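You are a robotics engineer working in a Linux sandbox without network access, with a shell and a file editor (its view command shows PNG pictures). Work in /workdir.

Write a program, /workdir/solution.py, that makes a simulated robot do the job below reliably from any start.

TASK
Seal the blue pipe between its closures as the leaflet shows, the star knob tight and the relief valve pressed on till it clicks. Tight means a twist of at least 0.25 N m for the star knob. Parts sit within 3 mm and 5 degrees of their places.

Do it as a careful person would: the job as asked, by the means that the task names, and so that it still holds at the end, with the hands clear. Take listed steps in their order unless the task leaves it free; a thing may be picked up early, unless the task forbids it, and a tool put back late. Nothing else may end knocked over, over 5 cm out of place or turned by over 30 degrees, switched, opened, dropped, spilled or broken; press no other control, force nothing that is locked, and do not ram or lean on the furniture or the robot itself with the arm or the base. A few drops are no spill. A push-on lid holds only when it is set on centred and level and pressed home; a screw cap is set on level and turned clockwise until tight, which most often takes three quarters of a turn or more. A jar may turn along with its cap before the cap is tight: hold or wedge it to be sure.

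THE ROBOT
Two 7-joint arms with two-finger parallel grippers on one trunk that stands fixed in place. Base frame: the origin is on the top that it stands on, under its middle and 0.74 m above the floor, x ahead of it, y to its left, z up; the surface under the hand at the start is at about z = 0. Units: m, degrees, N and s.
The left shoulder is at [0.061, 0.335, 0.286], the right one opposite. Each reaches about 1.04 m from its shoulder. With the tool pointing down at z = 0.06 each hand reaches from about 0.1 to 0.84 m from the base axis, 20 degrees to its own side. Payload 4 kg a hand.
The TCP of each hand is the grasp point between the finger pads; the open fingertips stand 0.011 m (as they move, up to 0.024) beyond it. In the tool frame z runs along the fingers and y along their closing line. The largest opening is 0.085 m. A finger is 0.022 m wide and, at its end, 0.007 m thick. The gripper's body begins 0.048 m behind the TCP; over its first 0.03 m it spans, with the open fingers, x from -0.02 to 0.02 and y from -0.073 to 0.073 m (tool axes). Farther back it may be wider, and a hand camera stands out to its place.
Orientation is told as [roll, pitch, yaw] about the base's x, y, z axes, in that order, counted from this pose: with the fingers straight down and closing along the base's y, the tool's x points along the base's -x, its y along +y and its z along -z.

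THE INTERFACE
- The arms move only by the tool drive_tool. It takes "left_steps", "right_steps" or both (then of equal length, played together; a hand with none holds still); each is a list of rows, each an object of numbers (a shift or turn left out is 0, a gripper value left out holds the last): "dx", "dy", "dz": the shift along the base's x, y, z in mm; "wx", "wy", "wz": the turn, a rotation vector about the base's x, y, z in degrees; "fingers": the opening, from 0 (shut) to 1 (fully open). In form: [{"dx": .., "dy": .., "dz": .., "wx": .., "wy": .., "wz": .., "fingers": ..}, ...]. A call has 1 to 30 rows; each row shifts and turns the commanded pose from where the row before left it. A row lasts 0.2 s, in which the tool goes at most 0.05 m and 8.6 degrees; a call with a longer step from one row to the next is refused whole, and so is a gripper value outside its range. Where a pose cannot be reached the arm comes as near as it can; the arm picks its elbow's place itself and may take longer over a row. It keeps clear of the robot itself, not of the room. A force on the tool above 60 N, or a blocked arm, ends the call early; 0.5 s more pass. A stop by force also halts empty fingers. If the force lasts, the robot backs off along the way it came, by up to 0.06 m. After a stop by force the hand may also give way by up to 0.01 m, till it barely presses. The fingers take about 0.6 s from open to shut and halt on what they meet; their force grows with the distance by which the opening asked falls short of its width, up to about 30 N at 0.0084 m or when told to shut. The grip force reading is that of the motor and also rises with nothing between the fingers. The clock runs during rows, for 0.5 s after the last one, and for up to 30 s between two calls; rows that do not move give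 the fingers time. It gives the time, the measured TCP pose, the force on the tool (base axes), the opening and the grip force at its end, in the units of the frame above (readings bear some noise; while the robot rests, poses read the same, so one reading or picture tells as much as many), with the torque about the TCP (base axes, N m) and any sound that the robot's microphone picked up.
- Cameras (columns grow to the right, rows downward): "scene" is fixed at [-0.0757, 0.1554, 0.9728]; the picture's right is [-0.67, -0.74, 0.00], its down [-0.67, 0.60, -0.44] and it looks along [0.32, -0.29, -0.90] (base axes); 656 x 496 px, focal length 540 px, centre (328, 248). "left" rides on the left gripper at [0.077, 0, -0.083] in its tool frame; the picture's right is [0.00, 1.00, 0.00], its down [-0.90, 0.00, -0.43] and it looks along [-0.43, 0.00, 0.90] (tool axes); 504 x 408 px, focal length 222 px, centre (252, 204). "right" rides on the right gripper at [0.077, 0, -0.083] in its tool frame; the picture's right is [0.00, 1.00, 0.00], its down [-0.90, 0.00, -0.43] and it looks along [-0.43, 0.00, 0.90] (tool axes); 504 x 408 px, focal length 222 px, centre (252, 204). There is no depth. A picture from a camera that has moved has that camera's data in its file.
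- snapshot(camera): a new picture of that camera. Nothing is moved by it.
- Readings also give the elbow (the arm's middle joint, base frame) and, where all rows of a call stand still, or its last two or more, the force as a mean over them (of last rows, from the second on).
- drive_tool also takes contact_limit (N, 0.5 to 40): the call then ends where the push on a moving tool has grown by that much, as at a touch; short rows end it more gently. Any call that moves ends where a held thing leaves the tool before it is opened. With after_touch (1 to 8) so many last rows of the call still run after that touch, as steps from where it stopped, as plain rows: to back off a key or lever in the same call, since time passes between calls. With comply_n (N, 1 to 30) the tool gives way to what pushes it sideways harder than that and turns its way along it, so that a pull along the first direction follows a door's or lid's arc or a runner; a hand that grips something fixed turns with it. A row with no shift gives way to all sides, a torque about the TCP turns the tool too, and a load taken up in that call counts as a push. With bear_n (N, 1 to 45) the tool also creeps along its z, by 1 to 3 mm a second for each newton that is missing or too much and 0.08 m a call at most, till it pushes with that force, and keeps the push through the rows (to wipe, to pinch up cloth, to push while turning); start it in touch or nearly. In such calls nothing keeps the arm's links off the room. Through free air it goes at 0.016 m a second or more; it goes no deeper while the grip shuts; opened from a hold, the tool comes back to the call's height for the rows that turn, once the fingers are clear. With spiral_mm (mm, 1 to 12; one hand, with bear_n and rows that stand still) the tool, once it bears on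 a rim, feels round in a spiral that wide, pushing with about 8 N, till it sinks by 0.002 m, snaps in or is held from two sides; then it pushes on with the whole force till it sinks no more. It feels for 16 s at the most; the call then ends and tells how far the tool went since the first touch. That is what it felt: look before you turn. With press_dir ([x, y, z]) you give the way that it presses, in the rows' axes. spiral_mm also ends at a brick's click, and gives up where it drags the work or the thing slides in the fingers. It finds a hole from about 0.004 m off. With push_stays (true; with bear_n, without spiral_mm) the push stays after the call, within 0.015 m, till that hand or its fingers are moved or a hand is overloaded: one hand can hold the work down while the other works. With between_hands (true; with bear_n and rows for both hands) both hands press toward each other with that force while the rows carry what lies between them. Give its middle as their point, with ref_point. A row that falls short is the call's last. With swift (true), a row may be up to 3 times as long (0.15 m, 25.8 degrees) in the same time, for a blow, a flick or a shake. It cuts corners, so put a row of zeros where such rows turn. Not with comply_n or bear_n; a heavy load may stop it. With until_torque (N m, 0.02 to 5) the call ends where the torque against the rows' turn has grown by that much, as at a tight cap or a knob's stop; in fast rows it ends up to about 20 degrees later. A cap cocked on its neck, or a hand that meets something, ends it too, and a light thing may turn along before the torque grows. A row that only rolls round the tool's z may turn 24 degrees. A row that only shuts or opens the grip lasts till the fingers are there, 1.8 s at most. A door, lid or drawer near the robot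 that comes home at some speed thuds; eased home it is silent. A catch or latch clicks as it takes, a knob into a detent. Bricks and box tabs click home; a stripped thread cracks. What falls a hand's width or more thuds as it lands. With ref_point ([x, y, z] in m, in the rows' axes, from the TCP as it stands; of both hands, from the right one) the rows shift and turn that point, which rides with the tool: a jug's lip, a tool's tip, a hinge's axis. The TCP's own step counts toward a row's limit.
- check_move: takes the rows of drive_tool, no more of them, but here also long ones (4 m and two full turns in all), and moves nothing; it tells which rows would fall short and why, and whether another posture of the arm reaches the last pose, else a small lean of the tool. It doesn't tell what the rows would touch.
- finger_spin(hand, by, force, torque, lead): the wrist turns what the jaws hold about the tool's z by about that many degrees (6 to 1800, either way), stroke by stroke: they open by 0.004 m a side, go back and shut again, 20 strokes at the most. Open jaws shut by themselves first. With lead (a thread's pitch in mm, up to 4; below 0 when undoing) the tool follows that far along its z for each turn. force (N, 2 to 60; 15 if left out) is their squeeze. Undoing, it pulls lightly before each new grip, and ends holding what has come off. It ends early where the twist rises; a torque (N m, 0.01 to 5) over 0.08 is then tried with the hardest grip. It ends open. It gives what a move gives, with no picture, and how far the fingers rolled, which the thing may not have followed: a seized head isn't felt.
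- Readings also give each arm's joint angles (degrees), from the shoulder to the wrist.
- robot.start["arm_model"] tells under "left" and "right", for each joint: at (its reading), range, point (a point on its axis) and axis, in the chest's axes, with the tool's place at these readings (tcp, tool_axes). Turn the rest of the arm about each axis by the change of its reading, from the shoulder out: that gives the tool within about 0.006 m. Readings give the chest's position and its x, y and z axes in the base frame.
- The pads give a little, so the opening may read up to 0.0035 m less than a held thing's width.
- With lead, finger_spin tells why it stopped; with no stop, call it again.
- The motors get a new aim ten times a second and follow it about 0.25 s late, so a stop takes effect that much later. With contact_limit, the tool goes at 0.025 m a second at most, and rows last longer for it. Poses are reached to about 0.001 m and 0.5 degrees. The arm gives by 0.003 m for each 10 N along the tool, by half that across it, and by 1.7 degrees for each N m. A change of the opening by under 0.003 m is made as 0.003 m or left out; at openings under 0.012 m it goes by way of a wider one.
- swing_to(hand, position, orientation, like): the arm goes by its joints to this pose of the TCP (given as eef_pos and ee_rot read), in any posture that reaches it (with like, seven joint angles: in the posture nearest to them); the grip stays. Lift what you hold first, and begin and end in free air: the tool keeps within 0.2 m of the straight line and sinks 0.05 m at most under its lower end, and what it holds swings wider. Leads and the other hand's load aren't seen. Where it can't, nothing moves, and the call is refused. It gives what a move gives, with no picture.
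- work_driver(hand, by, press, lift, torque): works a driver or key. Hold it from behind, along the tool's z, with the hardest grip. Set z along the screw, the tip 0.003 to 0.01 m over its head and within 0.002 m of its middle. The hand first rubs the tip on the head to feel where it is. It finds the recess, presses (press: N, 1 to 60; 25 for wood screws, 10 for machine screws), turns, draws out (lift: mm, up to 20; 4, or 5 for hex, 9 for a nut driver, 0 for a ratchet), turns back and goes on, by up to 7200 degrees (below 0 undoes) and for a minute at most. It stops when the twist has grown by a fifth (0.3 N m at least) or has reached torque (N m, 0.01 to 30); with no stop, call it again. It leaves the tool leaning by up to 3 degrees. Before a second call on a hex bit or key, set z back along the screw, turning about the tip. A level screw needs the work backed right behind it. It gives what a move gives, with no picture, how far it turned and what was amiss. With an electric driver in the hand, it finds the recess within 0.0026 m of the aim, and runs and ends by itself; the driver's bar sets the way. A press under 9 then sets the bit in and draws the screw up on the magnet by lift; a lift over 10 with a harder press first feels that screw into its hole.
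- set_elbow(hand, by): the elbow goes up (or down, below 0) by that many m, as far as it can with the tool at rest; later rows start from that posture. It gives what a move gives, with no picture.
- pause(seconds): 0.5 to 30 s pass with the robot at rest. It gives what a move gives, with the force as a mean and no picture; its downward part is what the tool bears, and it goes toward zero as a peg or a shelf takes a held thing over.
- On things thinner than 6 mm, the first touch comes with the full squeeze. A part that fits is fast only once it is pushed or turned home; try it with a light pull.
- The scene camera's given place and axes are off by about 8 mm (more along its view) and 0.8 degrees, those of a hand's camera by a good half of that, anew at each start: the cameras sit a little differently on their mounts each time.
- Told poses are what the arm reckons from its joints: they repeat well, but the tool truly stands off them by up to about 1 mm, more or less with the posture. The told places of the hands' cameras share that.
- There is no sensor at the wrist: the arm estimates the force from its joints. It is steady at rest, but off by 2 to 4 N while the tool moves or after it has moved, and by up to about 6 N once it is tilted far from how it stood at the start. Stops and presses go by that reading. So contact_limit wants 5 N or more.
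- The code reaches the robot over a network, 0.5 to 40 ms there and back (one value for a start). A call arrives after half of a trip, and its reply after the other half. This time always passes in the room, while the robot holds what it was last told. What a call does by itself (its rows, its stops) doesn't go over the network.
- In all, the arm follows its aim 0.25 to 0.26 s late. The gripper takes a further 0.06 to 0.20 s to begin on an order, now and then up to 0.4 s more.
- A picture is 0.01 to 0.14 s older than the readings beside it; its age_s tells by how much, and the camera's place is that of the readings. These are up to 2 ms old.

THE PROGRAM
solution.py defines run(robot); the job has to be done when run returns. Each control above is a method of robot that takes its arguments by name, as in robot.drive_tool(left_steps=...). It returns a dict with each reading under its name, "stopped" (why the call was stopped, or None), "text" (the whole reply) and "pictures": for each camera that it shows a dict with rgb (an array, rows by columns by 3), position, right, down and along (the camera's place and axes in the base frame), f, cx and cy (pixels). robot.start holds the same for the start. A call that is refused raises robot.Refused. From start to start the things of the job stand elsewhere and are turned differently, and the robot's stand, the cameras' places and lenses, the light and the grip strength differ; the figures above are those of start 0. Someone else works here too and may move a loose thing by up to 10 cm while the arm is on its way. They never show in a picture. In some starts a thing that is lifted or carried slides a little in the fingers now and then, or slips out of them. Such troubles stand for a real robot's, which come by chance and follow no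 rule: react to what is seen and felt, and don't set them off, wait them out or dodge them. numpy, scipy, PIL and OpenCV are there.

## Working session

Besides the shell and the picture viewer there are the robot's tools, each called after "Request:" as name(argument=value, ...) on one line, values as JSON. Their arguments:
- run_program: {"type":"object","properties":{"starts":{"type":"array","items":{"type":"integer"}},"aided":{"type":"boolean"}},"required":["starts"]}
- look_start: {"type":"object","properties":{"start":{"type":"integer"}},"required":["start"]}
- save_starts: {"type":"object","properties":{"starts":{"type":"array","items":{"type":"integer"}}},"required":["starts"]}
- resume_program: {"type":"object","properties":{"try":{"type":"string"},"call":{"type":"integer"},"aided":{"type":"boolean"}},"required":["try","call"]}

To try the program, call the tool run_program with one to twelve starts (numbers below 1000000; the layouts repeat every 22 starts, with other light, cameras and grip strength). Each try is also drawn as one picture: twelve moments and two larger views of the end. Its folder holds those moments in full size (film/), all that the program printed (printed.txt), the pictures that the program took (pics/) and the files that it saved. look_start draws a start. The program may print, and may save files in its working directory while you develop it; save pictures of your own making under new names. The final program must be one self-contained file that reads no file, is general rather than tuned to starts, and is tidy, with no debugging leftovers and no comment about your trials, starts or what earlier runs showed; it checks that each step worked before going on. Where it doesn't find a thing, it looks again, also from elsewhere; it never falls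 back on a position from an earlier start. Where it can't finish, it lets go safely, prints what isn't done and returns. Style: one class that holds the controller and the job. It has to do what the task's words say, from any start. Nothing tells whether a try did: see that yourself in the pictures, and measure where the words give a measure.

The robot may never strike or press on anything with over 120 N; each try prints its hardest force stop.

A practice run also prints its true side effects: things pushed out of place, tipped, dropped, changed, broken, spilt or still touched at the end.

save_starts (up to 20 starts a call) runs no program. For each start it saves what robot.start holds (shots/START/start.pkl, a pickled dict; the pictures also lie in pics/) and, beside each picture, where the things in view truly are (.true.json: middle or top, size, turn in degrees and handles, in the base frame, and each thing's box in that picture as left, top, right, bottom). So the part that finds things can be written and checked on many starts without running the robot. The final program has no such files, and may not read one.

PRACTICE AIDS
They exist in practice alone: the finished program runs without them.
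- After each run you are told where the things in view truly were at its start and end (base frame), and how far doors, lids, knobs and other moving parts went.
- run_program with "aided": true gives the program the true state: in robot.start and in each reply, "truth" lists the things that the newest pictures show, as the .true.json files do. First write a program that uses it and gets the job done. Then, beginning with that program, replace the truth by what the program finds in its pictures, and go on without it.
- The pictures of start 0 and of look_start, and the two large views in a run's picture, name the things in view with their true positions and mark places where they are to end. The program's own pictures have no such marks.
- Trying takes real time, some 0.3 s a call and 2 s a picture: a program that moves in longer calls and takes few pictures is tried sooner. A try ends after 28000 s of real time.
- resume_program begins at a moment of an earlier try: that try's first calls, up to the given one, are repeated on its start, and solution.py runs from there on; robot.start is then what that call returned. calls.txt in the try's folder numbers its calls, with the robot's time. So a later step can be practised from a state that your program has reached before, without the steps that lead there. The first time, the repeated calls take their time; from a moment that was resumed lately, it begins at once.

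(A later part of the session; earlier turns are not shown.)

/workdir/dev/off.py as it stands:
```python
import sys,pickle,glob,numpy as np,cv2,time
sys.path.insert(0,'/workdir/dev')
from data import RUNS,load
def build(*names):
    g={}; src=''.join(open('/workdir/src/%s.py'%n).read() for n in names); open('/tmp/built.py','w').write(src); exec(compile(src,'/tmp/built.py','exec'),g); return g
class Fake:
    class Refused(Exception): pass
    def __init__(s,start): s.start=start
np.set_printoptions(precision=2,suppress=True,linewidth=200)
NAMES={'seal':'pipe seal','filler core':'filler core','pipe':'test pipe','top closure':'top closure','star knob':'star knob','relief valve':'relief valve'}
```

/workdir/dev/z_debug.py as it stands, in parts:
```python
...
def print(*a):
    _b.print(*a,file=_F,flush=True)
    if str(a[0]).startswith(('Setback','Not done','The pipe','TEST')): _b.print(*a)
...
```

```bash
cd /workdir; sed -n 330,640p src/e_job.py
```

```text
        self.settle(hand, home + 0.035 * UP, rotation)
        self.grip(hand, FULL_OPENING)
        self.inspect(step)
        if not self.clicked or abs(lack[2]) > 0.004:
            raise Setback("the relief valve does not go home")

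    # Putting a part aside

    def room(self, spots, thing=None):
        """How far the spots are from each thing but this one, and from where the bench may end at its front."""
        feet = [drum(foot, UP, 0.06, 1) for foot in self.feet]
        distances = [distance for distance, _ in self.surroundings(thing)[1:]] + self.fixtures() + feet
        edge = self.depth(self.landmarks).max() + 0.03
        return np.stack([distance(spots) for distance in distances] + [edge - self.depth(spots)], 1)

    def free_spots(self):
        """Roomy spots among the bench's landmarks or between them and the wall, those near the plate first."""
        spots = self.random.dirichlet([0.15] * len(self.landmarks), 900) @ self.landmarks
        spots += (self.random.random(len(spots)) ** 3 * self.depth(spots))[:, None] * self.wall.turn[:, 1]
        room, middle = self.room(spots).min(1), self.plate.centre if self.plate else self.landmarks.mean(0)
        order = np.argsort(np.linalg.norm(spots - middle, axis=1) - 2 * np.minimum(room, 0.1))
        chosen = []
        for spot in spots[order][room[order] > 0.06]:
            if all(np.linalg.norm(spot - other) > 0.07 for other in chosen):
                chosen.append(spot)
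        return chosen

    def put_down(self, step, goal):
        """Stands or lays the held part on the bench."""
        hand = self.held.hand
        self.carry(step, goal)
        self.look(hand)
        rotation = righted(self.held, goal, self.rotation(hand))
        position = goal.centre - rotation @ self.held.centre
        self.check_way(hand, position, step.width + 0.012, self.surroundings())
        self.settle(hand, position + 0.025 * UP, rotation)
        self.drive(hand, position - 0.001 * UP, rotation, stride=0.005, contact_limit=6)
        self.release(step)
        self.loose.append(Bag(**vars(goal), error=0.003, credit=0.5, lead=0.15, ring=0))
        self.look(hand)
        self.rise(hand)

    def strokes(self, thing):
        """The strokes of the shut fingertips that move a part toward free room, their starts counted from its middle.

        A slender part that lies is rolled, and any other is pushed at its foot, one on its rim rather so that it tips.
        """
        kind, axis, corners = thing.kind, thing.turn[:, 2], thing.kind.corners @ thing.turn.T
        on_side, crest = abs(axis[2]) < 0.5, corners[:, 2].max()
        rolls = on_side and kind.slender
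        for yaw in (90, 270) if rolls else range(0, 360, 20):
            way = turned(heading(axis) + yaw)[:, 0]
            shift = way * (0.022 if rolls else 0.055)
            line = thing.centre + np.linspace(0, 0.8, 5)[:, None] * shift
            room = self.room(line, thing)
            if rolls:
                starts = [(crest + 0.01) * UP + along * kind.length * axis - 0.004 * way for along in (0, 0.3, -0.3)]
            else:
                behind = ((corners @ way).min() - 0.016) * way
                floor = PLATE_TOP * (wedge(self.plate, PLATE_FACES[:4])(line + behind).min() < 0.014)
                height = max(floor + 0.005 - thing.centre[2], 0.003 if on_side else -1)
                starts = [behind + height * UP] * int(height < crest - 0.004)
            if np.all(room > np.minimum(room[0], kind.radius) - 0.002):
                cost = 3 * np.exp(-room[-1] / 0.04).sum() + 10 * on_side * abs(np.cross(axis, way)[2])
                cost += sum(6 * np.exp(-((line[-1] - spot) ** 2).sum() / 0.03 ** 2) for spot in self.nudged_from)
                yield from (Bag(start=start, shift=shift, rolls=rolls, cost=cost) for start in starts)

    def plan_nudge(self, thing):
        """The best stroke that a hand can make, or None."""
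        obstacles, itself, options = self.surroundings(thing), (bulk(thing), WITH_PADS), []
        for stroke, hand in product(self.strokes(thing), HANDS):
            yaws, tilts = np.meshgrid(heading(stroke.shift) + np.arange(0, 360, 30), NUDGING_TILTS)
            rotations = pointing(yaws.ravel(), tilts.ravel())
            starts = [thing.centre + stroke.start - rotation @ toe(rotation, 0.007) for rotation in rotations]
            for way in self.approaches(hand, np.array(starts), rotations, CRUISE, 0, [*obstacles, itself]):
                way.cost += stroke.cost + angle_between(way.rotation[:, 2], -UP) / 30
                options.append(Bag(hand=hand, stroke=stroke, **vars(way)))
        return next((way for way in sorted(options, key=lambda way: way.cost)
                     if self.clearance(way.hand, way.path[0], way.stroke.shift, 0, obstacles, False) > 0.003), None)

    def nudge(self, thing):
        """Moves a part that no hand can take with the shut fingertips."""
        plan = self.plan_nudge(thing)
        if not plan:
            raise Setback("no hand gets to the %s" % thing.kind.name)
        hand, rotation, stroke = plan.hand, plan.rotation, plan.stroke
        self.clear_way(hand, plan.path[[0, -1]], FULL_OPENING)
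        self.grip(hand, 0)
        self.travel(hand, plan.path[-1])
        for height in (0.1, 0.0):
            self.look(hand)
            thing = self.follow(thing)
            position = thing.centre + stroke.start - rotation @ toe(rotation, 0.007)
            self.check_way(hand, position, 0, self.surroundings(thing))
            if self.drive(hand, position + height * UP, rotation, **({} if height else {"contact_limit": 8})):
                raise Setback(self.state["stopped"])
        for start in (position, position + stroke.shift / 2)[:1 + stroke.rolls]:
            self.check_way(hand, start + stroke.shift, 0, self.surroundings(thing))
            self.settle(hand, start, rotation)
            if stroke.rolls:
                self.drive(hand, start - 0.014 * UP, stride=0.002, contact_limit=5)
                self.drive(hand, self.position(hand) - 0.002 * UP)
            self.drive(hand, self.position(hand) + stroke.shift, stride=0.002, contact_limit=10)
            self.drive(hand, self.position(hand) + 0.01 * UP - 0.2 * stroke.shift * (not stroke.rolls), stride=0.003)
        self.loose.remove(thing)
        self.nudged_from.append(thing.centre)
        self.search_around = thing.centre + stroke.shift
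        self.drive(hand, position + 0.03 * UP)
        self.rise(hand)
        self.grip(hand, FULL_OPENING)
        self.look(hand)

    def relay(self, step, thing):
        """Moves a part that no hand can take straight to its place, if possible to where one can."""
        lying, options = lies(thing.turn) and step.kind.slender, []
        slants, turns = (LYING_SLANTS, turned(np.arange(0, 360, 30), 90)) if lying else (SLANTS, [step.turn])
        for spot in self.free_spots()[:12] if self.plan(step, thing, None, slants) else ():
            for goal in (on_spot(step.kind, spot, turn) for turn in turns):
                plan = self.plan(step, thing, goal, slants)
                if plan:
                    onward = self.plan(step, goal, self.place(step), step.slants)
                    cost = 2 * onward.cost if onward else 100 + 10 * self.random.random()
                    options.append(Bag(cost=plan.cost + cost, plan=plan, goal=goal, onward=onward))
            if any(option.onward for option in options):
                break
        if options:
            best = min(options, key=lambda option: option.cost)
            self.take(step, best.plan)
            self.put_down(step, best.goal)
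        else:
            self.nudge(thing)

    def put_aside(self):
        """Gets rid of the held part without dropping it."""
        step, hand = self.held.step, self.held.hand
        turns = [step.turn, *turned(np.arange(0, 360, 60), 90)][:7 if step.kind.slender else 1]
        for turn, spot in product(turns, self.free_spots()):
            goal = on_spot(step.kind, spot, turn)
            if self.deliveries(step, self.held, goal, self.surroundings()):
                self.put_down(step, goal)
                return
        self.drive(hand, self.position(hand) - self.foot_height() * UP, contact_limit=6)
        self.release(step)
        self.rise(hand)

    # Turning a part over

    def meet(self, offset, facing):
        """Brings the hand with the part over a free spot, and the other hand a little way in front of it.

        The offset and the facing tell the first hand's pose in the other one's tool frame once both have the part.
        """
        giver, taker, count = self.held.hand, OTHER[self.held.hand], 12000
        below = self.free_spots() or [self.position(giver) * FLAT]
        spots = self.random.choice(below, count) + self.random.uniform(0.28, 0.5, (count, 1)) * UP
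        rotations = Rotation.random(count, self.random).as_matrix()
        giving, index = self.postures(self.arms[giver], spots + rotations @ offset, rotations @ facing)
        free = self.airway(giver, giving, False).min(1) > 0.025
        taking, pair = self.postures(self.arms[taker], spots[index[free]], rotations[index[free]])
        giving, index = giving[free][pair], index[free][pair]
        paths, room = self.track(self.arms[taker], taking, -STANDOFF * rotations[index, :, 2])
        gaps = np.minimum(*(self.airway(taker, paths[:, end], False).min(1) for end in (0, -1)))
        taking, ways = paths[:, -1], []
        costs = (np.abs(giving - self.joints(giver)) + np.abs(taking - self.joints(taker))) @ LEVERS
        costs += 5 * spots[index, 2] - 2 * room + 3 * np.exp(-gaps / 0.04)
        for i in np.flatnonzero((gaps > 0.025) & (room > 0.1)):
            centres, radii = self.balls(giver, giving[[i]], self.width(giver))
            if self.apart(*self.balls(taker, taking[[i]], self.width(taker)), centres[0], radii).min() > 0.025:
                ways.append(i)
        for i in sorted(ways, key=lambda i: costs[i])[:20:5]:
            with suppress(NoWay):
                self.clear_way(giver, np.linspace(self.joints(giver), giving[i], 4), FULL_OPENING)
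                self.travel(giver, giving[i])
                self.travel(taker, taking[i])
                return
        raise Setback("the hands have no room to meet")

    def hand_over(self, step):
        """Passes the held part to the other hand, which takes it from the opposite side and crosswise.

        The first hand lets go by degrees, so that a squeezed seal does not spring out of the other.
        """
        held, giver, taker = self.held, self.held.hand, OTHER[self.held.hand]
        hold = hold_for(step, taker, 0)
        hold.centre = hold.centre + (-0.002 if step.width == 2 * step.kind.radius else 0.0005) * UP
        facing = hold.turn @ turned(-heading(held.turn[1])) @ held.turn.T
        offset = hold.centre - facing @ held.centre
        self.grip(taker, step.width + 0.018)
        self.meet(offset, facing)
        rotation = self.rotation(giver) @ facing.T
        position = self.position(giver) - rotation @ offset
        try:
            self.settle(taker, position - 0.03 * rotation[:, 2], rotation)
            if self.drive(taker, position, rotation, stride=0.005, contact_limit=8):
                raise Setback(self.state["stopped"])
            self.settle(taker, position, rotation)
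            held.force = 0
            self.close_on(step, taker)
            self.held = None
            for slack in (-0.004, -0.001, 0.002, 0.018):
                self.grip(giver, held.step.width + slack)
            self.grasp(step, hold, position + rotation @ hold.centre)
        finally:
            if not self.held:
                self.lose(step.kind, position)
            self.drive(taker, position - STANDOFF * rotation[:, 2], rotation, stride=0.01)

    def turn_over(self, step, thing):
        """Takes a part that rests upside down and stands it on the bench the right way up."""
        plan = self.plan(inverted(step), thing, None, SLANTS)
        if plan:
            self.take(inverted(step), plan)
            self.hand_over(step)
            self.put_aside()
        else:
            self.nudge(thing)

    # The job

    def fetch(self, step):
        """Finds the step's part and takes it, by way of another spot if need be."""
        self.survey([step.kind])
        things = self.believed(step.kind)
        if not (things and self.plate and self.leaflet):
            raise Setback("the %s, the base plate or the leaflet is not to be found" % step.name)
        handy = [thing for thing in things if step.kind.alike or thing.turn[2] @ step.turn[2] > -0.5]
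        plans = [self.plan(step, thing, self.place(step), step.slants) for thing in handy]
        thing = (handy + [thing for thing in things if thing not in handy])[self.failures // 2 % len(things)]
        if any(plans):
            self.take(step, min(filter(None, plans), key=lambda plan: plan.cost))
        elif thing in handy:
            self.relay(step, thing)
        else:
            self.turn_over(step, thing)

    def assemble(self, step):
        """Does whatever is left to do of a step."""
        for _ in range(3):
            if not self.held and step not in self.seated:
                self.fetch(step)
        if self.held:
            self.survey([])
            if not self.plate:
                raise Setback("the base plate is not to be found")
            self.carry(step, self.place(step))
        elif step not in self.seated:
            raise Setback("no hand can take the %s to its place" % step.name)
        self.seat(step)
        if step.kind is KNOB:
            self.tighten(step)
        if step.kind is VALVE:
            self.press_on(step)
        self.rise(self.hold.hand)

    def recover(self, step, giving_up=False):
        """Frees the empty hands, lifts both and doubts what was seen of the step's part.

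        A held part that has twice given trouble is put down to be taken anew.
        """
        for hand in HANDS:
            if self.width(hand) < 0.055 and not (self.held and self.held.hand == hand):
                self.grip(hand, 0.058)
            self.rise(hand)
        self.look("scene")
        for thing in self.believed(step.kind):
            thing.error = max(thing.error, 0.005)
        if self.held:
            self.held.setbacks += 1
            if giving_up or self.held.setbacks > 1:
                self.put_aside()

    def attempt(self, action, *arguments):
        """Tells whether the action got through."""
        try:
            action(*arguments)
        except (Setback, self.robot.Refused) as setback:
            print("Setback:", setback)
            return False
        return True

    def run(self):
        """Takes the steps in their order, each one again after a setback, until all are done or one keeps failing."""
        for camera in ("scene", *HANDS):
            self.look(camera, self.robot.start["pictures"][camera])
        for hand in HANDS:
            self.attempt(self.rise, hand)
        self.attempt(self.survey, [step.kind for step in STEPS])
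        self.landmarks = np.vstack([self.feet, *(thing.centre * FLAT for thing in self.loose if thing.error < 0.005)])
        left = list(STEPS)
        while left and self.failures < 8:
            if self.attempt(self.assemble, left[0]):
                left, self.failures = left[1:], 0
            else:
                self.failures += 1
                self.attempt(self.recover, left[0])
        if left:
            self.attempt(self.recover, left[0], True)
            print("Not done:", ", ".join(step.name for step in left))
        else:
            self.attempt(self.make_way, self.hold.hand, self.on_post(ROD, ROD.top)[None], 0.05)
            print("The pipe is sealed, the star knob is tight and the relief valve is on.")


def run(robot):
    PipeTestJob(robot).run()
```

```bash
cd /workdir; ls runs/046_start105; cat runs/046_start105/printed.txt; sed -n 255,345p runs/046_start105/calls.txt | cut -c1-220; cat dev/m3.py
```

```text
calls.txt
film
film.png
pics
printed.txt
solution.py
Setback: the seal is not where it was
Setback: there is no free way for the left arm
Setback: the relief valve does not go into its place
Setback: the relief valve is not on its post
Setback: no hand can take the relief valve to its place
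Setback: the relief valve is not where it was
Setback: no hand can take the relief valve to its place
Setback: something is in the way of the right hand
Setback: something is in the way of the left hand
Setback: something is in the way of the right hand
Not done: relief valve
255 643.8 s swing_to
256 647.1 s swing_to
257 650.2 s swing_to
258 650.2 s snapshot
259 658.0 s drive_tool
260 658.0 s snapshot
261 659.2 s drive_tool
262 659.9 s drive_tool
263 660.6 s drive_tool
264 662.1 s drive_tool
265 663.2 s drive_tool
266 663.2 s snapshot
267 664.7 s drive_tool
268 665.8 s drive_tool
269 665.8 s snapshot
270 666.6 s drive_tool
271 667.3 s drive_tool
272 668.0 s drive_tool
273 669.4 s drive_tool
274 670.5 s drive_tool
275 670.5 s snapshot
276 671.3 s drive_tool
277 672.8 s drive_tool
278 673.9 s drive_tool
279 673.9 s snapshot
280 674.6 s drive_tool
281 676.1 s drive_tool
282 677.2 s drive_tool
283 677.2 s snapshot
284 678.0 s drive_tool
285 679.5 s drive_tool
286 680.6 s drive_tool
287 680.6 s snapshot
288 681.4 s drive_tool
289 682.1 s drive_tool
290 682.8 s drive_tool
291 684.2 s drive_tool
292 685.5 s drive_tool
293 685.5 s snapshot
294 686.3 s drive_tool
295 687.7 s drive_tool
296 688.9 s drive_tool
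297 691.4 s drive_tool
298 692.3 s drive_tool
299 692.3 s snapshot
300 693.1 s swing_to
301 693.1 s snapshot
302 700.9 s drive_tool
303 700.9 s snapshot
304 701.7 s drive_tool
305 702.4 s drive_tool
306 703.1 s drive_tool
307 704.6 s drive_tool
308 705.7 s drive_tool
309 705.7 s snapshot
310 707.2 s drive_tool
311 708.3 s drive_tool
312 708.3 s snapshot
313 709.1 s drive_tool
314 710.6 s drive_tool
315 711.7 s drive_tool
316 711.7 s snapshot
317 712.5 s drive_tool
318 713.2 s drive_tool
319 713.9 s drive_tool
320 715.3 s drive_tool
321 716.4 s drive_tool
322 716.4 s snapshot
323 717.2 s drive_tool
324 719.4 s drive_tool
325 720.3 s drive_tool
326 720.3 s snapshot
327 721.6 s drive_tool
328 721.6 s snapshot
329 723.0 s drive_tool
330 723.0 s snapshot
331 724.1 s drive_tool
332 727.6 s drive_tool
333 727.6 s snapshot
334 732.4 s swing_to
335 737.0 s swing_to
336 737.0 s snapshot
337 737.0 s snapshot
338 739.7 s drive_tool
339 742.0 s swing_to
340 742.0 s snapshot
341 743.5 s drive_tool
342 743.5 s snapshot
343 748.1 s drive_tool
344 749.9 s drive_tool
345 750.6 s drive_tool
import sys,glob,cv2,numpy as np
run=glob.glob('/workdir/runs/*'+sys.argv[1])[-1]; a,b=int(sys.argv[2]),int(sys.argv[3]); crop=len(sys.argv)>4
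fs=[f for f in sorted(glob.glob(run+'/pics/*.png')) if a<=int(f.split('/')[-1][:3])<=b]
T=[]
for f in fs:
    im=cv2.imread(f); im=cv2.resize(im,(504,408))
    if crop: im=cv2.resize(im[110:314,126:378],(504,408),interpolation=cv2.INTER_CUBIC)
    im=cv2.resize(im,(378,306),interpolation=cv2.INTER_AREA); cv2.putText(im,f.split('/')[-1][:-4],(4,16),0,.55,(0,255,0),1); T.append(im)
while len(T)%4: T.append(0*T[0])
cv2.imwrite('/tmp/w.png',np.vstack([np.hstack(T[i:i+4]) for i in range(0,len(T),4)]))
```

```bash
cd /workdir; ls runs/046_start105/pics | sed -n 1,400p | grep png | tr '\n' ' '; cat dev/replay.py; cat dev/inject.py
```

```text
000_left.png 000_right.png 000_scene.png 002_right.png 006_left.png 009_right.png 016_left.png 018_left.png 021_scene.png 028_left.png 030_right.png 037_left.png 040_left.png 044_left.png 046_left.png 050_left.png 058_left.png 061_left.png 064_left.png 069_left.png 080_right.png 082_right.png 085_right.png 088_right.png 094_right.png 097_right.png 100_right.png 103_right.png 106_right.png 115_left.png 117_left.png 120_left.png 122_left.png 129_left.png 133_left.png 135_left.png 137_left.png 142_left.png 148_right.png 150_right.png 153_right.png 155_right.png 161_right.png 164_right.png 167_right.png 169_right.png 172_right.png 178_scene.png 185_right.png 192_left.png 195_left.png 198_left.png 200_left.png 203_left.png 205_left.png 208_left.png 210_left.png 213_left.png 223_right.png 225_right.png 228_right.png 230_right.png 233_right.png 238_right.png 243_right.png 247_right.png 249_right.png 253_right.png 255_right.png 261_right.png 263_right.png 266_right.png 270_right.png 279_right.png 287_left.png 289_left.png 292_left.png 294_left.png 297_left.png 301_left.png 304_left.png 310_left.png 313_left.png 319_left.png 323_left.png 327_left.png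 331_left.png 337_left.png 343_scene.png 345_left.png 347_left.png 353_left.png 356_left.png 360_left.png 366_left.png 370_left.png 372_left.png 374_left.png 377_scene.png 382_left.png 383_scene.png 386_left.png 388_left.png 402_left.png 405_left.png 406_scene.png 412_left.png 414_left.png 433_left.png 436_left.png 438_left.png 452_left.png 453_scene.png 460_right.png 465_left.png 467_left.png 484_left.png 486_left.png 487_scene.png 490_left.png 493_left.png 494_scene.png 498_left.png 500_left.png 514_left.png 516_left.png 517_scene.png 519_right.png 520_scene.png 528_right.png 530_right.png 532_scene.png 541_left.png 545_left.png 547_left.png 562_left.png 567_right.png 568_scene.png 571_left.png 573_left.png 587_left.png 589_left.png 590_scene.png 595_right.png 596_scene.png 598_left.png 600_left.png 602_left.png 603_scene.png 605_right.png 610_left.png 612_left.png 627_left.png 628_scene.png 632_right.png 633_scene.png 638_left.png 640_left.png 655_left.png 665_right.png 667_right.png 676_scene.png 681_left.png 684_left.png 685_scene.png 687_right.png 688_scene.png 691_left.png 692_scene.png 694_right.png 701_right.png 702_scene.png 706_left.png 708_left.png 717_scene.png 720_left.png 724_left.png 726_left.png 743_left.png 747_left.png 748_scene.png 765_right.png 771_left.png 772_scene.png 774_left.png 778_right.png 780_right.png 788_scene.png 789_scene.png from off import *
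def replay(run,upto=None,g=None):
    L=pickle.load(open(run+'/log.pkl','rb')); fs=sorted(glob.glob(run+'/pics/*.png'))
    fs=[run+'/pics/000_%s.png'%c for c in('scene','left','right')]+[f for f in fs if '/000_' not in f]
    assert len(fs)==len(L['log']),(len(fs),len(L['log']))
    job=g['PipeTestJob'](Fake(L['start'])); Bag=g['Bag']
    for e,f in zip(L['log'],fs):
        e['file']=f; e['pic']['rgb']=cv2.imread(f)[...,::-1].copy(); job.state=e['state']; job.seated=g['STEPS'][:e['seated']]
        h=e['held']
        job.held=h and Bag(hand=h['hand'],centre=h['centre'],turn=h['turn'],step=g['STEPS'][e['seated']],kind=g['STEPS'][e['seated']].kind,width=job.width(h['hand']))
        if h: job.loose=[t for t in job.loose if not(t.kind is job.held.kind and np.linalg.norm((t.centre-job.position(h['hand']))[:2])<.04)]
        v=job.look(e['cam'],e['pic'])
        yield job,e,v
        if e['n']==upto: return
s=open('/workdir/solution.py').read()
def after(a,b):
    global s
    assert s.count(a)==1,a
    s=s.replace(a,a+b)
after('''        best = max(guesses, key=lambda guess: guess.quality * guess.shown ** 0.5, default=None)
''','''        view.guesses, view.plate = guesses, best if best and best.quality * best.shown ** 0.5 > 0.36 else None
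''')
after('''        centre, turn = (found.centre - found.turn @ pivot - tcp) @ tool, tool.T @ found.turn
''','''        view.held, view.tries, view.hold = found, tries, Bag(centre=centre, turn=turn, old=Bag(**vars(held)))
''')
open('/workdir/solution.py','w').write(s+open('/workdir/dev/z_debug.py').read())
```

```bash
cd /workdir; python3 dev/m3.py 046_start105 279 337; cat dev/off.py; cat dev/z_debug.py
```

```text
import sys,pickle,glob,numpy as np,cv2,time
sys.path.insert(0,'/workdir/dev')
from data import RUNS,load
def build(*names):
    g={}; src=''.join(open('/workdir/src/%s.py'%n).read() for n in names); open('/tmp/built.py','w').write(src); exec(compile(src,'/tmp/built.py','exec'),g); return g
class Fake:
    class Refused(Exception): pass
    def __init__(s,start): s.start=start
np.set_printoptions(precision=2,suppress=True,linewidth=200)
NAMES={'seal':'pipe seal','filler core':'filler core','pipe':'test pipe','top closure':'top closure','star knob':'star knob','relief valve':'relief valve'}


# ---- debug
import time as _time
np.set_printoptions(precision=1, suppress=True, linewidth=200)
_NAMES={'seal':'pipe seal','filler core':'filler core','pipe':'test pipe','top closure':'top closure','star knob':'star knob','relief valve':'relief valve'}
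import pickle as _pickle
_LOG=[]
import builtins as _b
_F=open('debug.txt','w')
def print(*a):
    _b.print(*a,file=_F,flush=True)
    if str(a[0]).startswith(('Setback','Not done','The pipe','TEST')): _b.print(*a)
def _wrap(name, after=None, before=None):
    old=getattr(PipeTestJob,name)
    def new(s,*a,**k):
        if before: before(s,*a,**k)
        try: r=old(s,*a,**k)
        except Setback:
            if name=='call': after(s,None,*a,**k)
            raise
        if after: after(s,r,*a,**k)
        return r
    setattr(PipeTestJob,name,new)
def _call(s,r,control,**k):
    st=s.state; hand=k.get('hand') or ('left' if 'left_steps' in k else 'right')
    snd=[l for l in st['text'].split('\n') if not any(l.startswith(x) for x in('left_','right_','chest','time_s','left joints','right joints'))]
    rows=k.get(hand+'_steps'); what=control if not rows else 'drive %dx%s %s'%(len(rows),{a:round(b,2) for a,b in rows[0].items() if abs(b)>.005 or a=='fingers'},{a:b for a,b in k.items() if 'steps' not in a} or '')
    dev=' dev%.0f'%np.abs(np.array(k['like'])-st[hand+'_joint angles']).max() if 'like' in k else ''
    print('   %6.1f %s %s%s ->'%(st['time_s'],hand[0],what,dev),1000*s.position(hand),st[hand+'_ee_rot'],'F',st[hand+'_contact_force'],'w',round(1000*s.width(hand),1),st[hand+'_grip_force'],snd or '')
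_wrap('call',_call)
_n=[0]; _V=[0]
def _err(c,name):
    T=[x for x in _LOG[-1]['truth'] or [] if x['name']==name]
    if not T: return ''
    x=min(T,key=lambda x:np.linalg.norm(c-x['centre'])); return ' e%s'%(1000*(c-x['centre']))+(' T%d'%x['tilt'] if x.get('tilt',0)%180 else '')
def _look(s,camera,picture=None):
    truth=s.robot.start.get('truth')
    if picture is None:
        r=s.robot.snapshot(camera=camera); picture=r['pictures'][camera]; truth=r.get('truth'); _n[0]+=1
    import copy
    _LOG.append(dict(cam=camera,n=_n[0],state={k:v for k,v in s.state.items() if k not in('pictures','truth','arm_model')},pic={k:v for k,v in picture.items() if k!='rgb'},truth=truth,
        held=s.held and dict(kind=s.held.kind.name,hand=s.held.hand,centre=s.held.centre,turn=s.held.turn,tc=s.held.centre,tt=s.held.turn),seated=len(s.seated),plate=s.plate and (s.plate.centre,s.plate.turn)))
    t=_time.process_time(); v=_old_look(s,camera,picture); out=[]
    if camera in HANDS: _LOG[-1]['mount']=(s.mounts[camera].origin,s.mounts[camera].axes)
    err=_err
    if v.plate: out.append('plate q%.2f s%.2f u%.1f %s yaw%.1f%s'%(v.plate.quality,v.plate.shown,1000*v.plate.error,1000*v.plate.centre[:2],heading(v.plate.turn[:,0]),err(v.plate.centre+.0935*UP,'bottom closure')))
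    else: out.append('noplate %s'%[(round(float(g.quality),2),round(g.shown,2)) for g in v.guesses])
    if s.held and s.held.hand==camera:
        h=s.held; out.append('HELD q%s s%.2f d%s r%s%s'%([round(float(x),2) for x in np.reshape([x.quality for x in v.tries],(7,-1)).max(1)],v.held.shown,1000*(v.hold.centre-v.hold.old.centre),np.degrees(np.cross(v.hold.old.turn[:,2],v.hold.turn[:,2])),err(s.position(camera)+s.rotation(camera)@v.hold.centre,_NAMES[h.kind.name]))+(' ADOPT' if h.centre is v.hold.centre else '')+' now'+err(s.position(camera)+s.rotation(camera)@h.centre,_NAMES[h.kind.name]))
    print('   LOOK %d %s %.1fs'%(_n[0],camera,_time.process_time()-t),' | '.join(out))
    if not s.held: print('        ',' | '.join('%s%s%s p%d q%.2f l%.2f u%.1f%s'%('*' if x.in_sight else '',x.kind.name.split()[-1],(1000*x.centre[:2]).round(),angle_between(x.turn[:,2],UP),x.credit,x.lead,1000*x.error,err(x.centre,_NAMES.get(x.kind.name)) if x.in_sight else '') for x in s.loose))
    _V[0]=v
    return v
_old_look=PipeTestJob.look; PipeTestJob.look=_look
def _plan(s,r,step,thing,goal,*a):
    if not hasattr(thing,"error") or not goal or goal.centre[2]<step.foot or not hasattr(goal,"turn") or hasattr(goal,"kind"): return
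    print('  PLAN',step.name,1000*thing.centre,'none' if not r else '%s cost %.2f pick %.2f drop %.2f tilt %.0f slant %.0f'%(r.hold.hand,r.cost,r.pick.cost,r.drop.cost,angle_between(r.pick.rotation[:,2],-UP),angle_between(r.drop.rotation[:,2],-UP)),r and np.degrees(r.pick.path[0]))
_wrap('plan',_plan)
_wrap('assemble',before=lambda s,step:print('STEP',step.name,s.state['time_s']))
_wrap('lower',lambda s,r,step,*a:print('      foot %.1f (rest %.1f)'%(1000*s.foot_height(),1000*step.rest)))
_wrap('settle',lambda s,r,hand,*a:print('      joints',np.degrees(s.joints(hand))))
_wrap('inspect',lambda s,r,step,*a:print('      SEAT %s foot %.1f (rest %.1f, home %.1f) q%.2f s%.2f'%(step.name,1000*r.foot,1000*step.rest,1000*step.foot,r.quality,r.shown),1000*(r.centre-s.place(step).centre)[:2],'tilt %.0f'%angle_between(r.turn[:,2],step.turn[:,2]),_err(r.centre,_NAMES[step.kind.name])))
_run=run
def run(robot):
    try: _run(robot)
    finally: print('PEAK MB',__import__('resource').getrusage(0).ru_maxrss//1024); _pickle.dump(dict(log=_LOG,start={k:v for k,v in robot.start.items() if k!='pictures'}),open('log.pkl','wb'))
```

View /tmp/w.png

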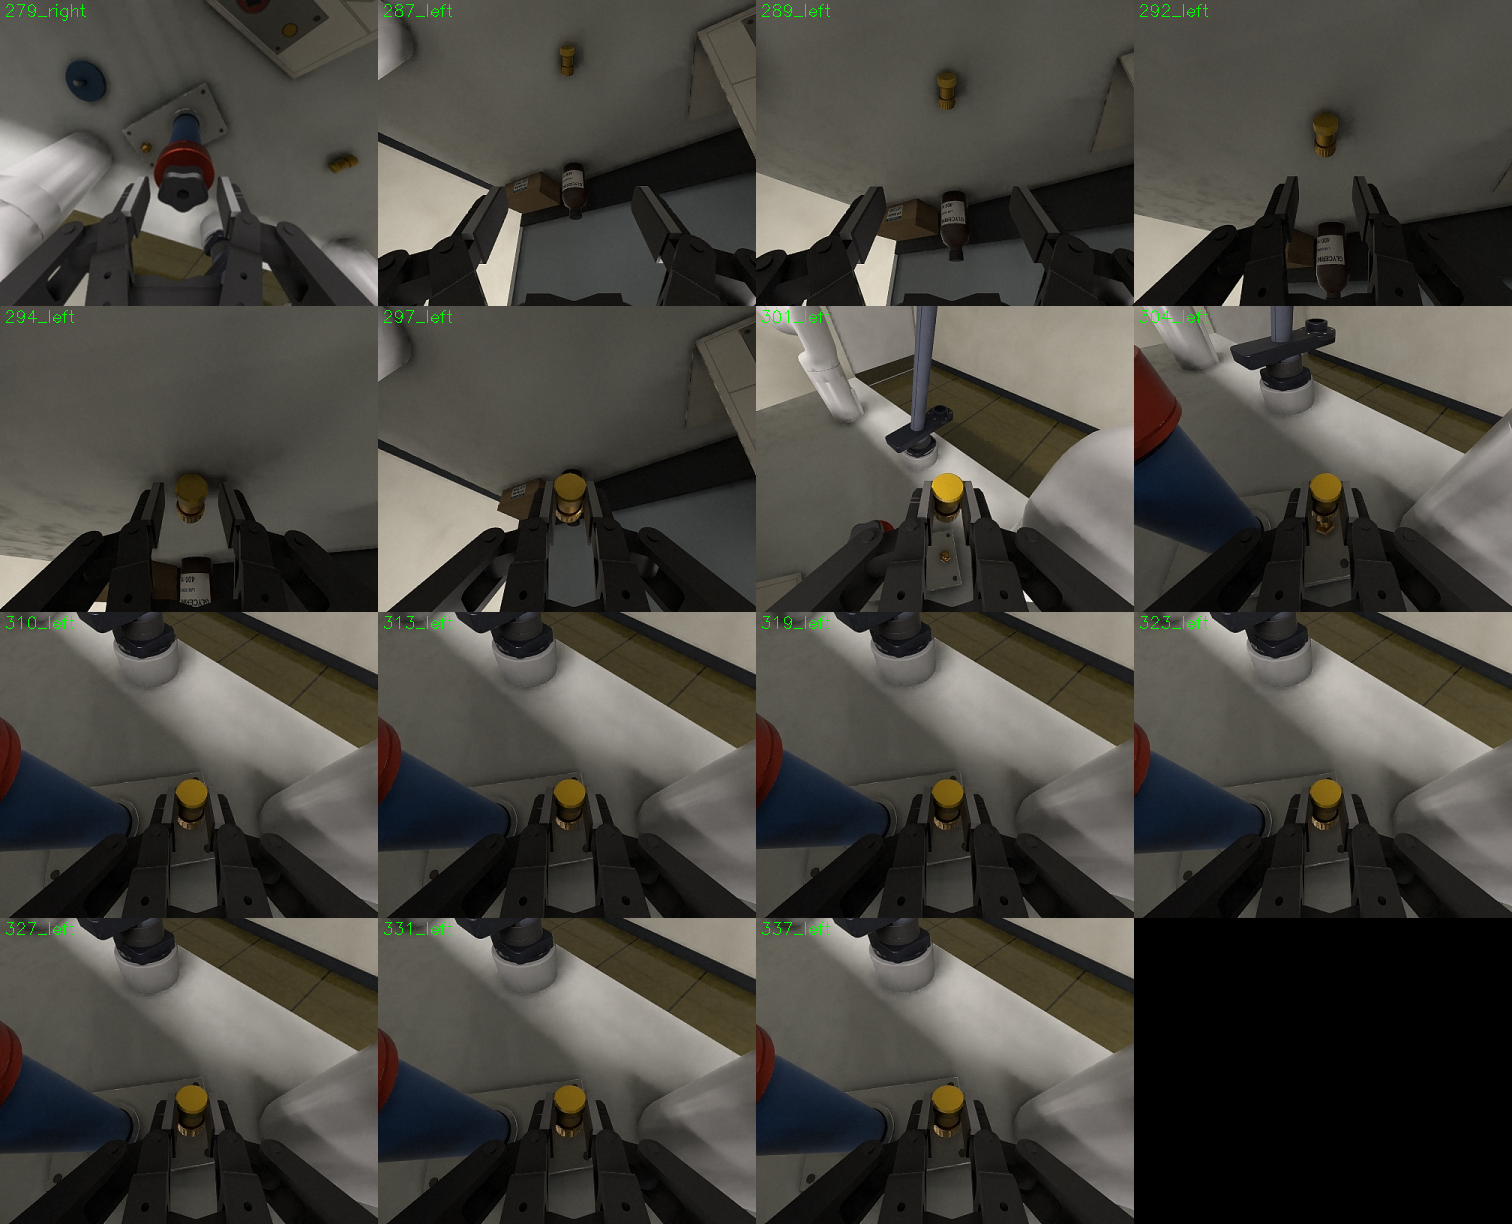

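```bash
cd /workdir; cat > solution.py <<'EOF'
import numpy as np, pickle
def run(robot):
    s=robot.start
    print({k:v for k,v in s.items() if k not in('pictures','arm_model','truth','text')})
    for t in s.get('truth') or []: print(t)
    r=robot.snapshot(camera='left')
    for t in r.get('truth') or []: print('L',t)
    r=robot.snapshot(camera='scene')
    for t in r.get('truth') or []: print('S',t)
EOF
cat runs/046_start105/pics/310_left.json
```

```text
{"position": [0.1563, 0.2539, 0.2034], "right": [-0.7066, 0.7076, 0.0043], "down": [0.6382, 0.6399, -0.4279], "along": [-0.3056, -0.2997, -0.9038], "f": 222.3, "cx": 252.0, "cy": 204.0, "age_s": 0.026}
```

Request:
resume_program(try="046_start105", call=266, aided=true)

```text
start 105: the program ran to its end; ended at 663 s after 2 calls; force stops 0; side effects: pt valve is still touched; picture: runs/048_start105/film.png
truly, at the start (base frame, m): bottom closure middle [0.181, 0.196, 0.094], turned 144.0 degrees; pipe seal middle [-0.037, 0.335, 0.008], turned -122.0 degrees; filler core middle [0.192, 0.355, 0.065], turned -72.0 degrees; test pipe middle [0.122, 0.438, 0.06], turned -61.0 degrees; pipe seal middle [0.149, -0.047, 0.008], turned -91.0 degrees; top closure middle [-0.013, -0.114, 0.01], turned -83.0 degrees; star knob middle [0.09, 0.056, 0.012], turned -80.0 degrees; relief valve middle [0.255, -0.121, 0.011], turned 146.0 degrees; leaflet middle [0.461, 0.255, 0.133], turned -99.0 degrees; reagent bottle middle [0.54, -0.29, 0.078], turned -105.0 degrees
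truly, at the end (base frame, m): bottom closure middle [0.181, 0.196, 0.094], turned 143.0 degrees; pipe seal middle [0.199, 0.183, 0.028], turned 1.0 degrees; test pipe middle [0.198, 0.183, 0.088], turned -91.0 degrees; top closure middle [0.199, 0.183, 0.162], turned -23.0 degrees; star knob middle [0.199, 0.183, 0.183], turned 132.0 degrees; relief valve middle [0.136, 0.233, 0.073], turned 43.0 degrees; core peg middle [0.192, 0.355, 0.016], turned -72.0 degrees; leaflet middle [0.461, 0.255, 0.133], turned -99.0 degrees; reagent bottle middle [0.54, -0.29, 0.078], turned -105.0 degrees
, 'size': [0.021, 0.021, 0.114], 'yaw': -72.0, 'tilt': 0, 'foot_top_z': [0.02, 0.134]}
L {'name': 'test pipe', 'centre': [0.198, 0.183, 0.088], 'size': [0.04, 0.04, 0.12], 'yaw': -91.0, 'tilt': 0, 'foot_top_z': [0.028, 0.148]}
L {'name': 'pipe seal', 'centre': [0.199, 0.184, 0.148], 'size': [0.04, 0.04, 0.016], 'yaw': -165.0, 'tilt': 180, 'foot_top_z': [0.14, 0.156]}
L {'name': 'top closure', 'centre': [0.199, 0.183, 0.162], 'size': [0.052, 0.052, 0.02], 'yaw': -23.0, 'tilt': 0, 'foot_top_z': [0.152, 0.172]}
L {'name': 'star knob', 'centre': [0.199, 0.183, 0.183], 'size': [0.037, 0.035, 0.023], 'yaw': 132.0, 'tilt': 0, 'foot_top_z': [0.172, 0.195]}
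L {'name': 'relief valve', 'centre': [0.136, 0.233, 0.073], 'size': [0.022, 0.022, 0.04], 'yaw': 43.0, 'tilt': 15, 'foot_top_z': [0.051, 0.095]}
L {'name': 'core peg', 'centre': [0.192, 0.355, 0.016], 'size': [0.06, 0.06, 0.032], 'yaw': -72.0, 'tilt': 0, 'foot_top_z': [0.0, 0.032]}
L {'name': 'leaflet', 'centre': [0.461, 0.255, 0.133], 'size': [0.42, 0.193, 0.265], 'yaw': -99.0, 'tilt': 0, 'foot_top_z': [0.0, 0.265]}
L {'name': 'reagent bottle', 'centre': [0.54, -0.29, 0.078], 'size': [0.072, 0.072, 0.156], 'yaw': -105.0, 'tilt': 0, 'foot_top_z': [0.0, 0.156]}
S {'name': 'bottom closure', 'centre': [0.181, 0.196, 0.094], 'size': [0.16, 0.09, 0.187], 'yaw': 143.0, 'tilt': 0, 'foot_top_z': [0.0, 0.187]}
S {'name': 'pipe seal', 'centre': [0.199, 0.183, 0.028], 'size': [0.04, 0.04, 0.016], 'yaw': 1.0, 'tilt': 0, 'foot_top_z': [0.02, 0.036]}
S {'name': 'test pipe', 'centre': [0.198, 0.183, 0.088], 'size': [0.04, 0.04, 0.12], 'yaw': -91.0, 'tilt': 0, 'foot_top_z': [0.028, 0.148]}
S {'name': 'top closure', 'centre': [0.199, 0.183, 0.162], 'size': [0.052, 0.052, 0.02], 'yaw': -23.0, 'tilt': 0, 'foot_top_z': [0.152, 0.172]}
S {'name': 'star knob', 'centre': [0.199, 0.183, 0.183], 'size': [0.037, 0.035, 0.023], 'yaw': 132.0, 'tilt': 0, 'foot_top_z': [0.172, 0.195]}
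S {'name': 'relief valve', 'centre': [0.136, 0.233, 0.073], 'size': [0.022, 0.022, 0.04], 'yaw': 43.0, 'tilt': 15, 'foot_top_z': [0.051, 0.095]}
S {'name': 'core peg', 'centre': [0.192, 0.355, 0.016], 'size': [0.06, 0.06, 0.032], 'yaw': -72.0, 'tilt': 0, 'foot_top_z': [0.0, 0.032]}
S {'name': 'leaflet', 'centre': [0.461, 0.255, 0.133], 'size': [0.42, 0.193, 0.265], 'yaw': -99.0, 'tilt': 0, 'foot_top_z': [0.0, 0.265]}
S {'name': 'reagent bottle', 'centre': [0.54, -0.29, 0.078], 'size': [0.072, 0.072, 0.156], 'yaw': -105.0, 'tilt': 0, 'foot_top_z': [0.0, 0.156]}
```

```bash
cd /workdir; head -c 2500 runs/048_start105/printed.txt; python3 - <<'EOF'
import cv2,numpy as np
T=[]
for n in ('294','297','301','304','310','323'):
    im=cv2.imread('/workdir/runs/046_start105/pics/%s_left.png'%n)[195:325,195:315]
    im=cv2.resize(im,None,fx=4,fy=4,interpolation=cv2.INTER_CUBIC); im=np.clip(im.astype(float)*1.6,0,255).astype(np.uint8); cv2.putText(im,n,(4,16),0,.55,(0,255,0),1); T.append(im)
cv2.imwrite('/tmp/w.png',np.vstack([np.hstack(T[:3]),np.hstack(T[3:])]))
EOF
```

```text
{'stopped': None, 'time_s': 663.2, 'left_eef_pos': [0.1457, 0.2425, 0.0915], 'left_ee_rot': [0.4, 50.7, 45.2], 'left_contact_force': [-2.8, 0.4, 1.8], 'left_wrist_torque': [0.35, -0.42, 0.44], 'left_grip_width': 0.0208, 'left_grip_force': 41.5, 'left_joint angles': [-41.7, 47.4, -32.7, 139.5, -5.6, 42.1, 149.2], 'left_elbow': [0.2857, 0.5391, 0.5732], 'right_eef_pos': [0.4559, -0.0997, 0.3715], 'right_ee_rot': [0.1, -0.1, 158.3], 'right_contact_force': [1.1, -1.7, 0.1], 'right_wrist_torque': [0.12, 0.24, -0.1], 'right_grip_width': 0.0525, 'right_grip_force': 0.1, 'right_joint angles': [30.1, 20.1, 0.1, 69.9, -0.1, 90.2, -51.7], 'right_elbow': [0.188, -0.262, 0.6809], 'chest position': [0.0001, -0.0001, 0.2858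], 'chest axes': [[1.0, 0.0, 0.0], [0.0, 1.0, 0.0], [0.0, 0.0, 1.0]], 'taken': ''}
{'name': 'bottom closure', 'centre': [0.181, 0.196, 0.094], 'size': [0.16, 0.09, 0.187], 'yaw': 143.0, 'tilt': 0, 'foot_top_z': [0.0, 0.187]}
{'name': 'pipe seal', 'centre': [0.199, 0.183, 0.028], 'size': [0.04, 0.04, 0.016], 'yaw': 1.0, 'tilt': 0, 'foot_top_z': [0.02, 0.036]}
{'name': 'filler core', 'centre': [0.199, 0.183, 0.077], 'size': [0.021, 0.021, 0.114], 'yaw': -72.0, 'tilt': 0, 'foot_top_z': [0.02, 0.134]}
{'name': 'test pipe', 'centre': [0.198, 0.183, 0.088], 'size': [0.04, 0.04, 0.12], 'yaw': -91.0, 'tilt': 0, 'foot_top_z': [0.028, 0.148]}
{'name': 'pipe seal', 'centre': [0.199, 0.184, 0.148], 'size': [0.04, 0.04, 0.016], 'yaw': -165.0, 'tilt': 180, 'foot_top_z': [0.14, 0.156]}
{'name': 'top closure', 'centre': [0.199, 0.183, 0.162], 'size': [0.052, 0.052, 0.02], 'yaw': -23.0, 'tilt': 0, 'foot_top_z': [0.152, 0.172]}
{'name': 'star knob', 'centre': [0.199, 0.183, 0.183], 'size': [0.037, 0.035, 0.023], 'yaw': 132.0, 'tilt': 0, 'foot_top_z': [0.172, 0.195]}
{'name': 'relief valve', 'centre': [0.136, 0.233, 0.073], 'size': [0.022, 0.022, 0.04], 'yaw': 43.0, 'tilt': 15, 'foot_top_z': [0.051, 0.095]}
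{'name': 'core peg', 'centre': [0.192, 0.355, 0.016], 'size': [0.06, 0.06, 0.032], 'yaw': -72.0, 'tilt': 0, 'foot_top_z': [0.0, 0.032]}
{'name': 'leaflet', 'centre': [0.461, 0.255, 0.133], 'size': [0.42, 0.193, 0.265], 'yaw': -99.0, 'tilt': 0, 'foot_top_z': [0.0, 0.265]}
{'name': 'reagent bottle', 'centre': [0.54, -0.29, 0.078], 'size': [0.072, 0.072, 0.156], 'yaw': -105.0, 'tilt': 0, 'foot_top_z': [0.0, 0.156]}
L {'name': 'bottom closure', 'centre': [0.181, 0.196, 0.094], 'size': [0.16, 0.09, 0.187], 'yaw': 143.0, 'tilt': 0, 'foot_top_z': [0.0, 0.187]}
L {'name': 'pi
```

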